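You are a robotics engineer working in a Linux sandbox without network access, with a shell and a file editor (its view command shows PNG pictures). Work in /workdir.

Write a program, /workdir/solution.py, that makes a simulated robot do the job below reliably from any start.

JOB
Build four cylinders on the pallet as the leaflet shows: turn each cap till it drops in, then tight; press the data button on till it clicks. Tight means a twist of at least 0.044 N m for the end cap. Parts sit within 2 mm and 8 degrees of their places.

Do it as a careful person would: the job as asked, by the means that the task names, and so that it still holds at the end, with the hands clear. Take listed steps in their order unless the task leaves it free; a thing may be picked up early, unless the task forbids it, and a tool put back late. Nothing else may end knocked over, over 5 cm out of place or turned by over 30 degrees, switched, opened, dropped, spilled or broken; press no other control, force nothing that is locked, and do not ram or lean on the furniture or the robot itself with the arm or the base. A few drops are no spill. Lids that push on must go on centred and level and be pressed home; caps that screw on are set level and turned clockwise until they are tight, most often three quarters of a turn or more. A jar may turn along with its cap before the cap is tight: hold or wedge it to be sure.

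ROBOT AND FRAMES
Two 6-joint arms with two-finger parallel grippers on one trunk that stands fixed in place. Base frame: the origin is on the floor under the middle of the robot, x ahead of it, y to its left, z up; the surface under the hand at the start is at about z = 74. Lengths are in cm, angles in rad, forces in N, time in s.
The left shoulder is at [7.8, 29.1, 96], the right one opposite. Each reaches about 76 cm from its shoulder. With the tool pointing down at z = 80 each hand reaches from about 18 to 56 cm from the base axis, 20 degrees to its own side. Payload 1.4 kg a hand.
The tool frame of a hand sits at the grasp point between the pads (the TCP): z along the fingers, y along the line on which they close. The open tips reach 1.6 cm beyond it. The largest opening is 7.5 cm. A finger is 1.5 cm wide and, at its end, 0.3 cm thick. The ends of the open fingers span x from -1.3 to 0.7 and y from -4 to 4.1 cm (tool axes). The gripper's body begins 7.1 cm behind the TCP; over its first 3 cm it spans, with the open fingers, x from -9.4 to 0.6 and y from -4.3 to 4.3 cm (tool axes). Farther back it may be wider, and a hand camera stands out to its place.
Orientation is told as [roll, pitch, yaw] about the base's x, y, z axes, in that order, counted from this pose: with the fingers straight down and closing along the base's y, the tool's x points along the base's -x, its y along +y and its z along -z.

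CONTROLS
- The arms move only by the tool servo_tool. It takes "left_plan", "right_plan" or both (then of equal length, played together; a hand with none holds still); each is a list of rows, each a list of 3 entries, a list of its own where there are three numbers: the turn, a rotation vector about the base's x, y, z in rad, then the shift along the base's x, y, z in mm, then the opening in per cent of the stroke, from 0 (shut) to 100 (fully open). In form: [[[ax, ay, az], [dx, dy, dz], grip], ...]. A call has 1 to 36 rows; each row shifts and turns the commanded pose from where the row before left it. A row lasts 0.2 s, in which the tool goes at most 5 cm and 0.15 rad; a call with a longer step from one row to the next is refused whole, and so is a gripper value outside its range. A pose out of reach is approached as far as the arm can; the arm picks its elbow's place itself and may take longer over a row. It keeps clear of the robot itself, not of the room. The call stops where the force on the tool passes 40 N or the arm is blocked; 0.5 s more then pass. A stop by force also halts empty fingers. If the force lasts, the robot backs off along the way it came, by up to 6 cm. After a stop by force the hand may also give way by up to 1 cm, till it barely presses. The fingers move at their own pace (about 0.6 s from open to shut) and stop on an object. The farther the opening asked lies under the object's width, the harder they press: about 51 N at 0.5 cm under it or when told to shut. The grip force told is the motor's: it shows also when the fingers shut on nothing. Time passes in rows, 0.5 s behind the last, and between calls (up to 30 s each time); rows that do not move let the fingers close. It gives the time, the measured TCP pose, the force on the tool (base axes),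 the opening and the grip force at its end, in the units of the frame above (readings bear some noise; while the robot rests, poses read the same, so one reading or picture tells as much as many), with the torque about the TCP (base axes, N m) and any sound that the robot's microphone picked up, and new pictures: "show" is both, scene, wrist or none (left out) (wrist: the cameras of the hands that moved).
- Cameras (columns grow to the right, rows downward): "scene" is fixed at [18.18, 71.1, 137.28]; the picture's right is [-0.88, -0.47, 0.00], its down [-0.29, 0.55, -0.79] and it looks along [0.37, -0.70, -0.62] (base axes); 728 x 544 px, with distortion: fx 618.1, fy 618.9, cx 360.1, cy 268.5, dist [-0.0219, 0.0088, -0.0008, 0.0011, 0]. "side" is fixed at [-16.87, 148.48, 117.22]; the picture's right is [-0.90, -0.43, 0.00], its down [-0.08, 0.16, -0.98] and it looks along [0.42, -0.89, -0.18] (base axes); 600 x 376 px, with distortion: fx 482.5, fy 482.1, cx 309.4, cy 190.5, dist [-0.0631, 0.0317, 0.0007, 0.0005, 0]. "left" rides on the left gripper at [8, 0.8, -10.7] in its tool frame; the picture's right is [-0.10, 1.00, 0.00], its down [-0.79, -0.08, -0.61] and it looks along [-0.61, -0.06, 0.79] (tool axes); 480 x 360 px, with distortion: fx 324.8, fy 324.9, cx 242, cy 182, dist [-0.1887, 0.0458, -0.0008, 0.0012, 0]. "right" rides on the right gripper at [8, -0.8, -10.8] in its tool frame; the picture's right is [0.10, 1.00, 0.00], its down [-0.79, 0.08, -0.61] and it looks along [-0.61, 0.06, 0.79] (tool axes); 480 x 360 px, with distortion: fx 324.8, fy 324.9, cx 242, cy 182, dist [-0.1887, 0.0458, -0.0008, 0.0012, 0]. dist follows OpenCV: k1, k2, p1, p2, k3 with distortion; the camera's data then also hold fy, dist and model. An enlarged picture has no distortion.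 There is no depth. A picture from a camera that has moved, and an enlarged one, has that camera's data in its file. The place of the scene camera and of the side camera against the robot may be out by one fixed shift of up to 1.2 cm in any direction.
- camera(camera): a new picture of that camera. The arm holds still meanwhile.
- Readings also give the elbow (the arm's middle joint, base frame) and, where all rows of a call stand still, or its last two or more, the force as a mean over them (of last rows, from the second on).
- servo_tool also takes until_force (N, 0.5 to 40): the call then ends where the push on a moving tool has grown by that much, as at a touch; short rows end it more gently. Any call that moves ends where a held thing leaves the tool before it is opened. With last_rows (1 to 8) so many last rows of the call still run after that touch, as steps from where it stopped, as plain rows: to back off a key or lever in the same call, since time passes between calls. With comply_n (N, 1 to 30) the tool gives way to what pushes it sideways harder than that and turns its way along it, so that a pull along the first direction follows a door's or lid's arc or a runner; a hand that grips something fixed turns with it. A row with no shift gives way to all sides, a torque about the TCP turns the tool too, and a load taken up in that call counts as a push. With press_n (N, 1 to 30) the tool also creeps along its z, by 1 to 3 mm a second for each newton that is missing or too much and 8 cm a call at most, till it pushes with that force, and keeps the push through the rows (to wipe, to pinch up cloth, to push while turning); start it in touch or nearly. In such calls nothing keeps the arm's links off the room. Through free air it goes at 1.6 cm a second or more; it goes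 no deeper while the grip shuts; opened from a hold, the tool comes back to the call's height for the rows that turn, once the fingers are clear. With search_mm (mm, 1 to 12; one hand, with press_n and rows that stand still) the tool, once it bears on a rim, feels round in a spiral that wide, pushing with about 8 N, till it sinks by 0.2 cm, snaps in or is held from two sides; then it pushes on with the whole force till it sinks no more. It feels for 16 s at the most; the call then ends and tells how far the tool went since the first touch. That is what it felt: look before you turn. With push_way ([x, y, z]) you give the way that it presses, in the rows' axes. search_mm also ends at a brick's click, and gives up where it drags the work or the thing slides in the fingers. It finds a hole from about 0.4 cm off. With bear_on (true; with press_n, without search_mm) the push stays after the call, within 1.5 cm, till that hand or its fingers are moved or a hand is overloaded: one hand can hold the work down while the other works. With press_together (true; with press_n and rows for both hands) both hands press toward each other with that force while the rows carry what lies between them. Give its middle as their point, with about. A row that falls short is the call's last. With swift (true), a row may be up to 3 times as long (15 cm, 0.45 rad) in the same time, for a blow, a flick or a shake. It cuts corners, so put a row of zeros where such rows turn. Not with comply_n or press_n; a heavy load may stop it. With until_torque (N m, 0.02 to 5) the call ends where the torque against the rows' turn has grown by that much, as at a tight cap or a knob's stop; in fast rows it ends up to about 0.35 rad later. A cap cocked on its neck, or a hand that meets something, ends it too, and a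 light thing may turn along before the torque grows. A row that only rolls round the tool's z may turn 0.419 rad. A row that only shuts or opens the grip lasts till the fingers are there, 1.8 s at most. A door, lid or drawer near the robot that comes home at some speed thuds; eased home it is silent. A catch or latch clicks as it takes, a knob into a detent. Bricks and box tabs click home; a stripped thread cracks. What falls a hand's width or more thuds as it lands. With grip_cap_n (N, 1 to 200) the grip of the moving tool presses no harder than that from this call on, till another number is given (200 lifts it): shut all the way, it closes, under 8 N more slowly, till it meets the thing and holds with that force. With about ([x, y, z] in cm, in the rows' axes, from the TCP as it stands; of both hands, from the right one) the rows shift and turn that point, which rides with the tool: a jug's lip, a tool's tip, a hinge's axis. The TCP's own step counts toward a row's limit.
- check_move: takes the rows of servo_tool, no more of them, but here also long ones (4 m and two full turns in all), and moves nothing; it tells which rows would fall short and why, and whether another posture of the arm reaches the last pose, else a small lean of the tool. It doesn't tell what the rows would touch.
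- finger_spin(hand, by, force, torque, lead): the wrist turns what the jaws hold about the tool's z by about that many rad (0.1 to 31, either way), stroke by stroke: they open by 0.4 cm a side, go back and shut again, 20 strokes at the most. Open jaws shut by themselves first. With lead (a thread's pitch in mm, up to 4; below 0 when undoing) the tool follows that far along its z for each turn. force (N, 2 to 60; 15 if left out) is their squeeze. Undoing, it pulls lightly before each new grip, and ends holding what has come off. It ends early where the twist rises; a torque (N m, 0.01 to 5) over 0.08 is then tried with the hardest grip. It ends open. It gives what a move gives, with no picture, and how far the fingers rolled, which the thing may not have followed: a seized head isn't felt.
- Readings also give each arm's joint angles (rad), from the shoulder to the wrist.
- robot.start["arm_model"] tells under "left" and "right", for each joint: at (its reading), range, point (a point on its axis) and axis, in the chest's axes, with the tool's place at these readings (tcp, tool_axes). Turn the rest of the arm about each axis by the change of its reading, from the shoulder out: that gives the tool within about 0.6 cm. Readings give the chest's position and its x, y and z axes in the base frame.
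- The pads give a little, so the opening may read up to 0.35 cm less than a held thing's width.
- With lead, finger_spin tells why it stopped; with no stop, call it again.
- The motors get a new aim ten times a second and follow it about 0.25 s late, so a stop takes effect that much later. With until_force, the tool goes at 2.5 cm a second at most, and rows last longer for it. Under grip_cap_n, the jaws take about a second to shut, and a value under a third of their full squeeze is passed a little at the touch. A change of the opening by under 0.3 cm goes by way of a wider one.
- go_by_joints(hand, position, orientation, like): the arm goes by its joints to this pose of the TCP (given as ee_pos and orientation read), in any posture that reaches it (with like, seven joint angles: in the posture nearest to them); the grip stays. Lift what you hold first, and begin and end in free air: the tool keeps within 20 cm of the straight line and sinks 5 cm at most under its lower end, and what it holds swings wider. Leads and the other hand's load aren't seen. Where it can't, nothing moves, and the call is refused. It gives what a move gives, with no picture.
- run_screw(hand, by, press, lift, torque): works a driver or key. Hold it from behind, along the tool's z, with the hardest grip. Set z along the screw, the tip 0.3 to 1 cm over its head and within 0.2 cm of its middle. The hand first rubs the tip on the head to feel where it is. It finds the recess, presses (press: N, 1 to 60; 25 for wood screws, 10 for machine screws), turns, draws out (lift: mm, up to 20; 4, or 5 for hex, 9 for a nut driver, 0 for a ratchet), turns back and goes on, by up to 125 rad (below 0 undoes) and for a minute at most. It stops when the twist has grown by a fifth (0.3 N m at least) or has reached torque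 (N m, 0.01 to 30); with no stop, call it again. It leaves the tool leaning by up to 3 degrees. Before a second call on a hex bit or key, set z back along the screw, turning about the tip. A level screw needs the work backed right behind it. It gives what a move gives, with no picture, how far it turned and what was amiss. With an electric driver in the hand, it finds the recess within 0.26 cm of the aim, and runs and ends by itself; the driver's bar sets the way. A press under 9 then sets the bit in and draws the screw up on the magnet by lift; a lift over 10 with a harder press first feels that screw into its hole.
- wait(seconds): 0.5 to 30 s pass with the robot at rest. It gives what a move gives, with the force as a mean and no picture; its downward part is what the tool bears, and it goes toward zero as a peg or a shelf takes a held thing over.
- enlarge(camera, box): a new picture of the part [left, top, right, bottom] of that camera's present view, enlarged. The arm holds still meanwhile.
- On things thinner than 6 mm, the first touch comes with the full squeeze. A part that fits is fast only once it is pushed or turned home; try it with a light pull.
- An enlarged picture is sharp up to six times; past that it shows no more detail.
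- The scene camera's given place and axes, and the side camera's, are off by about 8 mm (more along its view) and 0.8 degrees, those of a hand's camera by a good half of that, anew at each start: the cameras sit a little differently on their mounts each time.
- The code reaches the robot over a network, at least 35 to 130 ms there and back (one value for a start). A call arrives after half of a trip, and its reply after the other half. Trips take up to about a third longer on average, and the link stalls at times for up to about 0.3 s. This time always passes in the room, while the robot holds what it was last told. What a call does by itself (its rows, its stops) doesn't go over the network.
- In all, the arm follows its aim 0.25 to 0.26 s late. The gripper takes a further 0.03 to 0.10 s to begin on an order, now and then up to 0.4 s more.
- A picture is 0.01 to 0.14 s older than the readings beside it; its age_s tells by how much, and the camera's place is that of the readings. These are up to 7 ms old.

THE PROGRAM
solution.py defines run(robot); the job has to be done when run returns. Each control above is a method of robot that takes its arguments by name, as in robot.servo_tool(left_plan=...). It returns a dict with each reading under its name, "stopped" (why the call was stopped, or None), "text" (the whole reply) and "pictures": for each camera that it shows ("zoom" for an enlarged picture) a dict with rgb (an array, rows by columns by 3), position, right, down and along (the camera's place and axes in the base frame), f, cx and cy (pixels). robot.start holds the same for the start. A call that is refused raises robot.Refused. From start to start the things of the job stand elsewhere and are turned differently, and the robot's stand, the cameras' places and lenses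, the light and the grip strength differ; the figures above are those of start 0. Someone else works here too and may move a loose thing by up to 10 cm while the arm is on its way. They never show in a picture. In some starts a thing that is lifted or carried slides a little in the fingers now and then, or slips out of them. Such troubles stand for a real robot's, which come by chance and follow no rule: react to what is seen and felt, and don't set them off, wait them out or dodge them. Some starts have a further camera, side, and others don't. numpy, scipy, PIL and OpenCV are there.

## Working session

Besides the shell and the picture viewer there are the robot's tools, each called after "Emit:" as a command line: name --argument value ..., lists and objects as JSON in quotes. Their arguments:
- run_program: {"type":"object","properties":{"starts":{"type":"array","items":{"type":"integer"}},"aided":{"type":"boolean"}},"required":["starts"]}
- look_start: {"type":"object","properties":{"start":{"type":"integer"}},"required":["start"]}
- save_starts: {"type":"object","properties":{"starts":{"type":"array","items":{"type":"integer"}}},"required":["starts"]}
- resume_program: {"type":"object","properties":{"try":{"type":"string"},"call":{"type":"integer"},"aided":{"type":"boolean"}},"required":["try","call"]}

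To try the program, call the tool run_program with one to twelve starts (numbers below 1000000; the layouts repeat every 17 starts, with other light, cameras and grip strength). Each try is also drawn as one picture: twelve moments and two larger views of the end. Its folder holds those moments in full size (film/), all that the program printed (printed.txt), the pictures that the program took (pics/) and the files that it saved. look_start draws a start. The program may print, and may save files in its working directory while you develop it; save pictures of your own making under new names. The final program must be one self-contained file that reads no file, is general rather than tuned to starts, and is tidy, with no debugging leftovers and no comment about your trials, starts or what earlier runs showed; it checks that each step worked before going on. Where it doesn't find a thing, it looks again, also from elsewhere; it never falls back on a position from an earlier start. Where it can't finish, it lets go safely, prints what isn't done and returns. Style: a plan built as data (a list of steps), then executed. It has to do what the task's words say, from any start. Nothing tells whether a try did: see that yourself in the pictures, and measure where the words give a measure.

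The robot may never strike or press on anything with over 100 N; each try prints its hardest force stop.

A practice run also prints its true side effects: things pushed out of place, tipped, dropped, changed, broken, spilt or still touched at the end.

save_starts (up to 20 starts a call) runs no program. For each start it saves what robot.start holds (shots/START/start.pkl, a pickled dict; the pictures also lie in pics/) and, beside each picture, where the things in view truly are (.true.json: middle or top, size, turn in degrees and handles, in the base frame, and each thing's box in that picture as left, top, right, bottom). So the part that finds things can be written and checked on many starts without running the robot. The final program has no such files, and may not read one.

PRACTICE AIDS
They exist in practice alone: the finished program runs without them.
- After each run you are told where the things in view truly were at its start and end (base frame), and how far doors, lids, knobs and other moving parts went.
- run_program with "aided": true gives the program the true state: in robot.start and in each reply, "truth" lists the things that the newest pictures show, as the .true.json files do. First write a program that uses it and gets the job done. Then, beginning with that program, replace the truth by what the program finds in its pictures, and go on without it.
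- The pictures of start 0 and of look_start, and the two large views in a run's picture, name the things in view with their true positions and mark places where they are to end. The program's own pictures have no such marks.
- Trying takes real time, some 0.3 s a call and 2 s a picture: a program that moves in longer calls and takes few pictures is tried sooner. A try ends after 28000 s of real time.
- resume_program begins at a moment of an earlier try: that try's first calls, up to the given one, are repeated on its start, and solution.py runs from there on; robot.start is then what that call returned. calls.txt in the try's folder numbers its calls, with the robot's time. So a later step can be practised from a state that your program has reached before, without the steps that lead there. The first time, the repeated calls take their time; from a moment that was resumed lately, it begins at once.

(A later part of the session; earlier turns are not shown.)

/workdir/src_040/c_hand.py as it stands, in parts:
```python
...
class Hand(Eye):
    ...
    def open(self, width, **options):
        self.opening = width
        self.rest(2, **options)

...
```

```bash
cd /workdir; python3 - <<'E'
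import re
for r,a,b in (('17',401,520),('25',500,611),('27',383,478)):
    print('start',r)
    for l in open(f'runs/040_start{r}/log.txt'):
        m=re.match(r'\[(\d+) \d+s\] (hover|peck|grip) (.*)',l)
        if m and a<=int(m[1])<=b and (m[2]!='hover'): print(' ',m[1],m[2],m[3].replace('large piston','')[:110])
E
```

```text
start 17
  410 grip [0.0,-0.01,1.49] [-0.2,-0.0,-0.98] 0.65
  414 grip [-0.02,-0.02,1.55] [-0.2,-0.0,-0.98] 0.65
  417 grip [0.0,-0.01,1.51] [-0.2,-0.0,-0.98] 0.65
  420 grip [0.02,-0.02,1.48] [-0.2,-0.0,-0.98] 0.65
  423 grip [0.06,-0.01,1.42] [-0.19,0.0,-0.98] 0.65
  423 peck  [-0.03,-0.05,-0.06] [0.49,0.22] barrel 49.6,9.6 z78.7 y-109 t0
  426 grip [0.02,-0.01,1.48] [-0.2,-0.0,-0.98] 0.65
  429 grip [0.02,-0.01,1.48] [-0.2,-0.0,-0.98] 0.65
  432 grip [0.02,-0.01,1.47] [-0.19,-0.0,-0.98] 0.65
  435 grip [0.15,-0.01,1.3] [-0.2,0.01,-0.98] 0.65
  435 peck  [-0.09,0.0,0.03] [0.23,0.45] barrel 49.6,9.6 z78.7 y-109 t0
  438 grip [0.02,-0.01,1.48] [-0.2,-0.0,-0.98] 0.65
  441 grip [0.01,-0.01,1.49] [-0.2,-0.0,-0.98] 0.65
  444 grip [0.02,-0.01,1.49] [-0.2,-0.0,-0.98] 0.65
  444 peck  [0.01,-0.0,-0.12] [0.54,-0.69] barrel 49.6,9.6 z78.7 y-109 t0
  447 grip [0.02,-0.01,1.48] [-0.2,-0.0,-0.98] 0.65
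  450 grip [0.0,-0.01,1.51] [-0.2,-0.0,-0.98] 0.65
  450 peck  [-0.01,-0.01,-0.14] [-0.31,-0.15] barrel 49.6,9.6 z78.7 y-109 t0
  453 grip [0.02,-0.01,1.48] [-0.2,-0.0,-0.98] 0.65
  456 grip [0.01,-0.02,1.5] [-0.2,-0.0,-0.98] 0.65
  459 grip [0.02,-0.01,1.48] [-0.2,-0.0,-0.98] 0.65
  462 grip [0.01,-0.01,1.49] [-0.2,-0.0,-0.98] 0.65
  462 peck  [0.01,0.02,-0.12] [0.12,0.05] barrel 49.6,9.6 z78.7 y-109 t0
  465 grip [0.02,-0.01,1.48] [-0.2,-0.0,-0.98] 0.65
  468 grip [0.01,-0.01,1.5] [-0.2,-0.0,-0.98] 0.65
  468 peck  [0.03,0.01,-0.13] [0.33,-0.14] barrel 49.6,9.6 z78.7 y-109 t0
  471 grip [0.02,-0.01,1.47] [-0.2,-0.0,-0.98] 0.65
  474 grip [0.02,-0.01,1.49] [-0.2,-0.0,-0.98] 0.65
  477 grip [0.07,-0.01,1.41] [-0.2,-0.01,-0.98] 0.65
  477 peck  [-0.0,0.03,-0.05] [-0.3,-0.13] barrel 49.6,9.6 z78.7 y-109 t0
  480 grip [0.02,-0.01,1.48] [-0.2,-0.0,-0.98] 0.65
  483 grip [0.02,-0.02,1.48] [-0.2,0.0,-0.98] 0.65
  483 peck  [-0.01,-0.04,-0.12] [0.04,0.49] barrel 49.6,9.6 z78.7 y-109 t0
  501 grip [-0.0,-0.01,1.5] [-0.2,-0.0,-0.98] 0.65
  516 grip [0.26,-0.01,1.36] [-0.2,-0.0,-0.98] 0.68
start 25
  513 grip [-0.11,0.02,1.3] [-0.2,-0.0,-0.98] 0.65
  517 grip [-0.16,0.02,1.38] [-0.21,0.0,-0.98] 0.65
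  520 grip [-0.11,0.01,1.3] [-0.2,-0.0,-0.98] 0.65
  523 grip [-0.11,0.02,1.3] [-0.2,-0.0,-0.98] 0.65
  526 grip [-0.11,0.01,1.3] [-0.2,-0.0,-0.98] 0.65
  529 grip [-0.07,0.01,1.24] [-0.2,-0.01,-0.98] 0.65
  529 peck  [-0.04,0.03,-0.06] [0.04,-0.37] barrel 35.5,-8.0 z78.7 y102 t0
  532 grip [-0.11,0.01,1.3] [-0.2,-0.0,-0.98] 0.65
  535 grip [-0.09,0.01,1.28] [-0.19,-0.0,-0.98] 0.65
  538 grip [-0.11,0.01,1.3] [-0.2,-0.0,-0.98] 0.65
  541 grip [-0.11,0.01,1.3] [-0.2,-0.0,-0.98] 0.65
  544 grip [-0.13,0.02,1.33] [-0.2,-0.0,-0.98] 0.65
  544 peck  [0.07,-0.03,-0.14] [0.33,0.28] barrel 35.5,-8.0 z78.7 y102 t0
  547 grip [-0.11,0.01,1.31] [-0.2,-0.0,-0.98] 0.65
  550 grip [-0.05,0.01,1.21] [-0.2,0.0,-0.98] 0.65
  550 peck  [0.04,-0.07,-0.02] [-0.68,0.06] barrel 35.5,-8.0 z78.7 y102 t0
  553 grip [-0.11,0.01,1.3] [-0.2,-0.0,-0.98] 0.65
  556 grip [-0.11,0.01,1.31] [-0.2,-0.0,-0.98] 0.65
  559 grip [-0.11,0.02,1.3] [-0.2,0.0,-0.98] 0.65
  562 grip [-0.09,0.01,1.27] [-0.2,0.0,-0.98] 0.65
  562 peck  [0.04,-0.02,-0.08] [-0.14,-0.1] barrel 35.5,-8.0 z78.7 y102 t0
  565 grip [-0.11,0.02,1.3] [-0.2,-0.0,-0.98] 0.65
  568 grip [-0.13,0.01,1.34] [-0.21,-0.0,-0.98] 0.65
  571 grip [-0.11,0.01,1.3] [-0.2,-0.0,-0.98] 0.65
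  574 grip [-0.13,0.01,1.33] [-0.21,-0.0,-0.98] 0.65
  574 peck  [-0.01,0.04,-0.12] [-0.12,-0.07] barrel 35.5,-8.0 z78.7 y102 t0
  577 grip [-0.12,0.01,1.31] [-0.2,-0.0,-0.98] 0.65
  580 grip [-0.11,0.01,1.3] [-0.2,-0.0,-0.98] 0.65
  583 grip [-0.1,0.01,1.3] [-0.21,-0.0,-0.98] 0.65
  583 peck  [0.01,-0.01,-0.1] [0.34,0.47] barrel 35.5,-8.0 z78.7 y102 t0
  586 grip [-0.1,0.01,1.29] [-0.2,-0.0,-0.98] 0.65
  589 grip [-0.11,0.01,1.3] [-0.2,-0.0,-0.98] 0.65
  592 grip [-0.03,0.01,1.2] [-0.2,0.01,-0.98] 0.65
  592 peck  [0.07,-0.06,-0.03] [-0.56,0.3] barrel 35.5,-8.0 z78.7 y102 t0
  595 grip [-0.1,0.01,1.29] [-0.2,-0.0,-0.98] 0.65
  598 grip [-0.11,0.01,1.3] [-0.2,-0.0,-0.98] 0.65
  601 grip [-0.11,0.01,1.3] [-0.2,-0.0,-0.98] 0.65
  604 grip [-0.11,0.01,1.3] [-0.2,-0.0,-0.98] 0.65
  607 grip [-0.11,0.01,1.3] [-0.2,-0.0,-0.98] 0.65
  610 grip [-0.08,0.02,1.26] [-0.2,-0.01,-0.98] 0.65
  610 peck  [-0.05,0.03,-0.05] [0.11,-0.26] barrel 35.5,-8.0 z78.7 y102 t0
start 27
  392 grip [0.17,0.01,1.55] [-0.2,-0.01,-0.98] 0.64
  396 grip [0.18,0.01,1.55] [-0.2,-0.0,-0.98] 0.64
  399 grip [0.19,0.01,1.52] [-0.19,-0.0,-0.98] 0.64
  402 grip [0.19,0.01,1.52] [-0.19,-0.0,-0.98] 0.64
  405 grip [0.19,0.01,1.52] [-0.2,-0.0,-0.98] 0.64
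  408 grip [0.19,0.01,1.52] [-0.19,-0.0,-0.98] 0.64
  411 grip [0.21,0.01,1.49] [-0.2,-0.0,-0.98] 0.64
  411 peck  [-0.09,-0.11,-0.08] [0.24,-0.12] barrel 36.1,-7.0 z78.7 y53 t0
  414 grip [0.19,0.01,1.52] [-0.19,-0.0,-0.98] 0.64
  417 grip [0.19,0.01,1.52] [-0.2,-0.0,-0.98] 0.64
  420 grip [0.31,0.01,1.35] [-0.21,-0.0,-0.98] 0.64
  420 peck  [-0.09,-0.05,0.04] [0.46,0.47] barrel 36.1,-7.0 z78.7 y53 t0
  423 grip [0.19,0.01,1.52] [-0.2,-0.0,-0.98] 0.64
  426 grip [0.17,0.01,1.55] [-0.2,-0.0,-0.98] 0.64
  426 peck  [-0.02,-0.03,-0.13] [-0.26,-0.03] barrel 36.1,-7.0 z78.7 y53 t0
  429 grip [0.19,0.01,1.52] [-0.2,-0.0,-0.98] 0.64
  432 grip [0.21,0.01,1.49] [-0.2,-0.0,-0.98] 0.64
  432 peck  [-0.03,0.03,-0.08] [-0.2,-0.13] barrel 36.1,-7.0 z78.7 y53 t0
  435 grip [0.32,0.0,1.34] [-0.2,-0.0,-0.98] 0.64
  438 grip [0.18,0.01,1.54] [-0.2,-0.0,-0.98] 0.64
  441 grip [0.19,0.01,1.53] [-0.2,-0.0,-0.98] 0.64
  444 grip [0.2,0.01,1.51] [-0.19,-0.0,-0.98] 0.64
  447 grip [0.18,0.01,1.53] [-0.2,-0.0,-0.98] 0.64
  450 grip [0.2,0.01,1.5] [-0.2,-0.0,-0.98] 0.64
  450 peck  [-0.04,0.07,-0.09] [0.49,-0.04] barrel 36.1,-7.0 z78.7 y53 t0
  453 grip [0.19,0.01,1.52] [-0.2,-0.0,-0.98] 0.64
  456 grip [0.19,0.01,1.52] [-0.2,-0.0,-0.98] 0.64
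  459 grip [0.19,0.01,1.52] [-0.2,-0.0,-0.98] 0.64
  462 grip [0.2,0.01,1.51] [-0.19,-0.0,-0.98] 0.64
  462 peck  [0.08,-0.05,-0.11] [-0.22,0.16] barrel 36.1,-7.0 z78.7 y53 t0
  465 grip [0.2,0.01,1.51] [-0.2,-0.0,-0.98] 0.64
  468 grip [0.24,-0.0,1.45] [-0.2,0.01,-0.98] 0.64
  468 peck  [0.07,-0.06,-0.06] [-0.09,0.61] barrel 36.1,-7.0 z78.7 y53 t0
  471 grip [0.19,0.01,1.51] [-0.2,-0.0,-0.98] 0.64
  474 grip [0.19,0.01,1.51] [-0.2,-0.0,-0.98] 0.64
  477 grip [0.27,-0.0,1.41] [-0.2,0.01,-0.98] 0.64
  477 peck  [0.04,-0.07,-0.03] [0.07,0.49] barrel 36.1,-7.0 z78.7 y53 t0
```

```bash
cd /workdir; ls; wc -l src/*; cat src/a_base.py
```

```text
an1.py
an10.py
an11.py
an12.py
an2.py
an3.py
an4.py
an5.py
an6.py
an7.py
an8.py
an9.py
build.py
cal.py
cal1.py
cal2.pkl
cal2.py
cal3.py
dev.py
e1.py
e2.py
e3.py
e4.py
e5.py
ed.py
explib.py
fit0.py
geo1.py
geo2.py
geo3.py
geo4.py
geo5.py
kin.py
m.png
mk.sh
mont.py
offline.py
pics
runs
shots
showlog.py
sm.py
solution.py
src
src_031
src_033
src_035
src_040
st.py
start0
t1.py
t10.py
t11.pkl
t11.py
t2.py
t3.py
t4.py
t5.py
t6.py
t7.py
t8.py
t9.py
top.py
top2.py
view
vis0.py
x.py
x1.py
x2.py
x3.py
x4.py
x5.py
xlib.py
y1.py
y2.py
y3.py
y4.py
  332 src/a_base.py
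  439 src/b_vision.py
  318 src/c_hand.py
  120 src/d_route.py
  547 src/e_job.py
 1756 total
"""Builds four cylinders on the workpiece pallet, in the order of the leaflet.

Every part and the pallet are found by fitting their outlines to enlarged pictures. The arms'
readings are only good for coarse moves, so each grasp and each fit is steered by the hand's own
camera, which sees the fingers, the held part and its place in one picture.

Lengths are in cm, angles in rad, in the robot's base frame.
"""
import copy
import functools
import itertools
from dataclasses import dataclass

import cv2
import numpy as np
from scipy.ndimage import gaussian_filter1d
from scipy.optimize import linear_sum_assignment
from scipy.spatial import ConvexHull
from scipy.spatial.transform import Rotation

PI = np.pi
UP = np.array([0.0, 0.0, 1.0])
DOWNWARD = np.diag([-1.0, 1.0, -1.0])      # the tool's axes with the fingers straight down
TABLE = 74.0
CRUISE = 86.5                              # the height at which the hands travel
HOVER = 5.0                                # the distance from which a part is looked at
WORK_AREA = ((16.5, 80.0), (-50.0, 50.0))
STATION = 30.0                             # from the middle of the work place to either yellow tape
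BEAM = ((-20.0, -42.0, 0.0), (16.0, 42.0, 85.5))       # the corners of the robot's own frame

# The pallet, in its own frame, whose origin is the foot of the pin.
PLATE = 78.15
PLATE_HALF = (5.655, 8.385)
PLATE_CORNER = 1.02
PLATE_THICKNESS = 1.45
POCKETS = ((3.357, 5.622), (-3.357, -5.622), (3.357, -5.622), (-3.357, 5.622))
POCKET_RADIUS = 2.09
POCKET_DEPTH = 0.7
BARREL_TOP = 1.8
PIN = len(POCKETS)                         # the pin counts as the fifth place

# The hand, in the tool frame.
STROKE = 7.5
TIP_Z, TIP_NEAR, TIP_FAR = 1.6, 0.55, -0.65
JOINTS = [0, 1, 3, 4, 5, 6]                # which of the joint readings belong to real joints
STIFFNESS = np.array([8e3, 8e3, 8e3, 1e3, 1e3, 1e3])   # of the joints, N cm per rad

# What the colour does across an edge, going outward: a gradient in RGB, or ANY.
ANY = np.zeros(3)
LIGHTER = np.full(3, 0.5)
DARKER = -LIGHTER
BRASSIER = np.array([0.7, 0.0, -0.7])


class Trouble(Exception):
    """A step did not go as it should."""


# ------------------------------------------------------------------------------------ geometry

def unit(v):
    return v / np.maximum(np.linalg.norm(v, axis=-1, keepdims=True), 1e-9)


def norm(v):
    return float(np.linalg.norm(v))


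def wrap(angle):
    return (angle + PI) % (2 * PI) - PI


def rot(vector):
    return cv2.Rodrigues(np.asarray(vector, float))[0]


def rotvec(matrix):
    return Rotation.from_matrix(matrix).as_rotvec()


def heading(angle):
    return np.array([np.cos(angle), np.sin(angle), 0.0])


def bearing(v):
    return float(np.arctan2(v[1], v[0]))


def turn_onto(a, b):
    """The shortest rotation that takes the direction a to the direction b."""
    axis = np.cross(a, b)
    return rot(unit(axis) * np.arctan2(norm(axis), a @ b))


def tool_axes(yaw, lean):
    """Fingers that close level and point down, leaning away from the robot toward the yaw."""
    return rot(UP * yaw) @ rot([0.0, -lean, 0.0]) @ DOWNWARD


def yaw_and_lean(axes):
    yaw = bearing(np.cross(axes[:, 1], UP))
    return yaw, float(np.arctan2(axes[:, 2] @ heading(yaw), -axes[2, 2]))


class Pose:
    """A rigid transform; `@` chains poses or maps points."""

    def __init__(self, p=(0.0, 0.0, 0.0), R=None):
        self.p = np.array(p, float)
        self.R = np.eye(3) if R is None else np.array(R, float)

    def __matmul__(self, other):
        if isinstance(other, Pose):
            return Pose(self.p + self.R @ other.p, self.R @ other.R)
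        return np.asarray(other, float) @ self.R.T + self.p

    def inv(self):
        return Pose(-self.p @ self.R, self.R.T)

    def shifted(self, by):
        return Pose(self.p + by, self.R)

    def turned(self, rotation, about):
        return Pose(about + rotation @ (self.p - about), rotation @ self.R)

    @property
    def axis(self):
        return self.R[:, 2]

    @property
    def tilt(self):
        return float(np.arccos(np.clip(self.R[2, 2], -1.0, 1.0)))


def circle(radius, z, count=12):
    angles = np.arange(count) * 2 * PI / count
    return np.stack([radius * np.cos(angles), radius * np.sin(angles), np.full(count, z)], 1)


def solid(points, margin=0.0):
    """The convex hull of the points, as rows [n, d] with n.x + d <= 0 inside."""
    planes = np.unique(ConvexHull(points).equations.round(5), axis=0)
    return planes - [0.0, 0.0, 0.0, margin]


def drum(pose, radius, low, high):
    """A cylinder about the pose's axis, as a solid."""
    normals = np.vstack([circle(1.0, 0.0, 16), UP, -UP]) @ pose.R.T
    reach = np.r_[np.full(16, radius), high, -low]
    return np.column_stack([normals, -normals @ pose.p - reach])


def box_distance(points, low, high):
    beyond = np.maximum(np.subtract(low, points), np.subtract(points, high))
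    return np.linalg.norm(beyond.clip(0.0), axis=-1) + beyond.max(-1).clip(None, 0.0)


def hidden(points, eye, solids):
    """Which of the points lie behind or inside one of the solids, seen from the eye."""
    result = np.zeros(len(points), bool)
    for planes in solids:
        outside = points @ planes[:, :3].T + planes[:, 3]
        slope = (eye - points) @ planes[:, :3].T
        crossing = -outside / np.where(np.abs(slope) < 1e-9, 1e-9, slope)
        enters = np.where(slope < 0, crossing, 0.0).max(1).clip(0.0)
        leaves = np.where(slope >= 0, crossing, 1.0).min(1).clip(None, 1.0)
        result |= enters < leaves
    return result


# ------------------------------------------------------------------------------------ outlines
# An outline is an array of samples [point, tangent, outward, cue] in the thing's own frame.

def arc(radius, z, cue, middle=0.0, half=PI, centre=(0.0, 0.0)):
    count = max(8, int(half / PI * (20 + 16 * radius)))
    angles = middle + half * ((2 * np.arange(count) + 1) / count - 1)
    outward = np.stack([np.cos(angles), np.sin(angles), np.zeros(count)], 1)
    return np.hstack([np.r_[centre, z] + radius * outward, np.cross(UP, outward), outward,
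                      np.tile(cue, (count, 1))])


def segment(a, b, outward, cue, count=10):
    a, b = np.array(a, float), np.array(b, float)
    points = a + (np.arange(count)[:, None] + 0.5) / count * (b - a)
    return np.hstack([points, np.tile(np.r_[unit(b - a), outward, cue], (count, 1))])


def round_outline(edges, eye, centre=(0.0, 0.0, 0.0)):
    """The outline of a turned part; its near and far arcs and its flanks face the eye."""
    centre = np.array(centre, float)
    toward = bearing(eye - centre)
    pieces = []
    for where, radius, z, cue in edges:
        spread = np.arccos(min(radius / max(norm((eye - centre)[:2]), 1e-3), 0.95))
        if where == "flanks":
            for outward in (heading(toward + spread), heading(toward - spread)):
                pieces.append(segment(radius * outward + UP * z[0], radius * outward + UP * z[1],
                                      outward, cue, int(4 + 4 * (z[1] - z[0]))))
        else:
            middle, half = {"ring": (0.0, PI), "near": (toward, 0.92 * spread),
                            "far": (toward + PI, 0.97 * (PI - spread))}[where]
            pieces.append(arc(radius, z, cue, middle, half))
    outline = np.vstack(pieces)
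    outline[:, :3] += centre
    return outline


def coil_outline(count=240):
    """The spring's wire: three and a half rising turns, and a level half turn at either end."""
    turns = np.linspace(0.0, 4.5, count)
    outward = np.stack([np.cos(2 * PI * turns), np.sin(2 * PI * turns), np.zeros(count)], 1)
    points = 0.705 * outward + np.outer(np.interp(turns, [0.5, 4.0], [0.04, 1.56]), UP)
    return np.hstack([points, unit(np.gradient(points, axis=0)), outward, np.zeros((count, 3))])


def pallet_outline(filled, eye):
    """The plate, by its lower edge on the near sides, and each pocket or what stands in it."""
    (hx, hy), corner = PLATE_HALF, PLATE_CORNER
    half = np.array([[hx, corner - hy, 0], [hx, hy - corner, 0], [hx - corner, hy, 0], [corner - hx, hy, 0]])
    corners = np.vstack([half, -half])
    pieces = []
    for a, b in zip(corners, np.roll(corners, -1, 0)):
        outward = unit(np.cross(b - a, UP))
        down, cue = (UP * PLATE_THICKNESS, DARKER) if (eye - a) @ outward > 0 else (0.0, ANY)
        pieces.append(segment(a - down, b - down, outward, cue, int(2 + 2 * norm(b - a))))
    for centre, parts in zip(POCKETS, filled):
        if not parts:
            pieces.append(arc(POCKET_RADIUS, 0.0, LIGHTER, centre=centre))
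            continue
        edges = [("near", 2.055, POCKET_DEPTH, ANY), ("flanks", 2.0, (0.9, 2.3), ANY)]
        edges += ([("far", 2.0, POCKET_DEPTH + CAP.seat + CAP.height, ANY)] if parts[-1] is CAP
                  else [("far", 2.0, 2.5, ANY), ("ring", 1.258, 2.32, DARKER)])
        pieces.append(round_outline(edges, eye, np.r_[centre, -POCKET_DEPTH]))
    return np.vstack(pieces + [round_outline(kind.edges[:3], eye) for kind in filled[PIN]])


def pallet_solids(pose, filled):
    """What stands on the pallet and hides its edges."""
    solids = [drum(pose @ Pose(np.r_[centre, 0.0]), 1.88, 0.0, 2.2 if parts[-1] is CAP else 1.7)
              for centre, parts in zip(POCKETS, filled) if parts]
    return solids + [drum(pose, 1.0, 0.1, 1.15)] * bool(filled[PIN])


def finger_corners(side, width):
    """One finger, as the corners of a convex body in the tool frame."""
    corners = np.array([[TIP_NEAR, 0, TIP_Z], [TIP_FAR, 0, TIP_Z], [TIP_NEAR, 0.29, TIP_Z],
                        [TIP_FAR, 0.25, TIP_Z], [0.6, 0.76, -1.1], [-3.1, 0.3, -1.1],
                        [0.6, 0, -1.1], [-3.1, 0, -1.1]])
    root = np.array([[0.7, 0, -6.4], [0.7, 2.9, -6.4], [-8.0, 0, -6.4], [-8.0, 1.5, -6.4]])
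    return [(body + [0, width / 2, 0]) * [1, side, 1]
            for body in (corners, np.vstack([corners[4:], root]))]


def finger_outline(width):
    pieces = []
    for s in (1, -1):
        y = s * width / 2
        tip, knee, root = (np.array(corner) for corner in (
            [TIP_NEAR, y + s * 0.29, TIP_Z], [0.6, y + s * 0.76, -1.1], [0.65, y + s * 1.76, -3.5]))
        pieces += [segment(tip + 0.1 * (knee - tip), knee + 0.1 * (tip - knee), [0, s, 0], LIGHTER, 16),
                   segment(knee + 0.1 * (root - knee), root, [0, s, 0], LIGHTER, 16),
                   segment([TIP_NEAR, y + s * 0.05, TIP_Z], [TIP_NEAR, y + s * 0.22, TIP_Z], UP, LIGHTER, 5)]
    return np.vstack(pieces)


# --------------------------------------------------------------------------------------- parts

@dataclass(eq=False)
class Kind:
    """A kind of part. Its own frame lies in the middle of its underside."""
    name: str
    count: int
    radius: float
    height: float
    width: float               # between the fingers
    bite: float                # how far the fingertips reach below its top
    squeeze: float             # N
    span: float                # the opening at which the fingertips bear on its top
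    mouth: float               # its height over the plate when it meets the rim of its place,
    let_go: float              # when the fingers may open,
    seat: float                # and when it is home
    hue: tuple = None          # degrees
    pallor: float = 0.4        # the least saturation of its colour
    edges: tuple = ()          # (where, radius, z, cue)
    bodies: tuple = ()         # (radius, low, high) of what hides its own edges
    foot: float = 0.0          # the height from which it has its full radius

    def outline(self, eye):
        return round_outline(self.edges, eye)

    def solids(self, pose):
        return [drum(pose, *body) for body in self.bodies]

    def ball(self, place, margin):
        """A ball about the part as it stands at the place."""
        return place + UP * self.height / 2, np.hypot(self.radius, self.height / 2) + margin

    def hull(self, pose, margin=0.0):
        return drum(pose, self.radius + margin, self.foot - margin, self.height + margin)


def barrel(name, hue, pallor, bore):
    return Kind(name, count=2, radius=2.0, height=2.5, width=4.0, bite=1.2, squeeze=30.0, span=3.3,
                mouth=0.0, let_go=-POCKET_DEPTH, seat=-POCKET_DEPTH, hue=hue, pallor=pallor, edges=(
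                    ("flanks", 2.0, (0.2, 2.3), ANY), ("near", 2.0, 0.06, ANY), ("far", 1.995, 2.5, ANY),
                    ("near", 2.005, 2.48, ANY), ("ring", 1.258, 2.32, DARKER), ("ring", bore, 2.295, LIGHTER)))


def piston(name, hue, radius):
    return Kind(name, count=2, radius=radius, height=2.2, width=0.82, bite=0.7, squeeze=15.0, span=0.1,
                mouth=1.62, let_go=0.8, seat=-0.43, hue=hue, bodies=((0.36, 0.5, 2.1),), edges=(
                    ("flanks", 0.407, (0.7, 2.0), ANY), ("near", radius, 0.01, ANY),
                    ("far", radius, 0.43, ANY), ("ring", 0.149, 2.2, ANY), ("far", 0.36, 2.18, ANY)))


WIDE_BARREL = barrel("wide-bore barrel", (13, 31), 0.5, 1.028)
NARROW_BARREL = barrel("narrow-bore barrel", (112, 162), 0.33, 0.83)
LARGE_PISTON = piston("large piston", (-14, 11), 1.0)
SMALL_PISTON = piston("small piston", (30, 50), 0.793)
SPRING = Kind("spring", count=4, radius=0.75, height=1.6, width=1.5, bite=0.55, squeeze=14.0, span=1.1,
              mouth=1.78, let_go=1.05, seat=0.0, hue=(29, 50), pallor=0.17, edges=(
                  ("far", 0.75, 1.52, -BRASSIER), ("near", 0.75, 0.08, -BRASSIER),
                  ("near", 0.66, 1.52, BRASSIER), ("far", 0.66, 0.08, BRASSIER)))
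BUTTON = Kind("data button", count=1, radius=1.11, height=1.34, width=2.2, bite=0.65, squeeze=40.0, span=0.6,
              mouth=0.62, let_go=0.0, seat=0.0, hue=(46, 66), edges=(
                  ("flanks", 1.108, (0.2, 1.1), ANY), ("near", 1.108, 0.02, ANY), ("far", 1.108, 1.23, ANY),
                  ("ring", 0.604, 1.34, DARKER), ("ring", 0.701, 1.34, LIGHTER)))
CAP = Kind("end cap", count=4, radius=2.0, height=0.8, width=4.0, bite=0.25, squeeze=30.0, span=2.0,
           mouth=1.82, let_go=1.82, seat=1.45, foot=0.47, edges=(
               ("far", 2.023, 0.778, ANY), ("near", 2.023, 0.755, ANY), ("near", 2.023, 0.45, ANY),
               ("near", 0.472, 0.77, ANY)))
KINDS = (BUTTON, WIDE_BARREL, NARROW_BARREL, LARGE_PISTON, SMALL_PISTON, SPRING, CAP)
```

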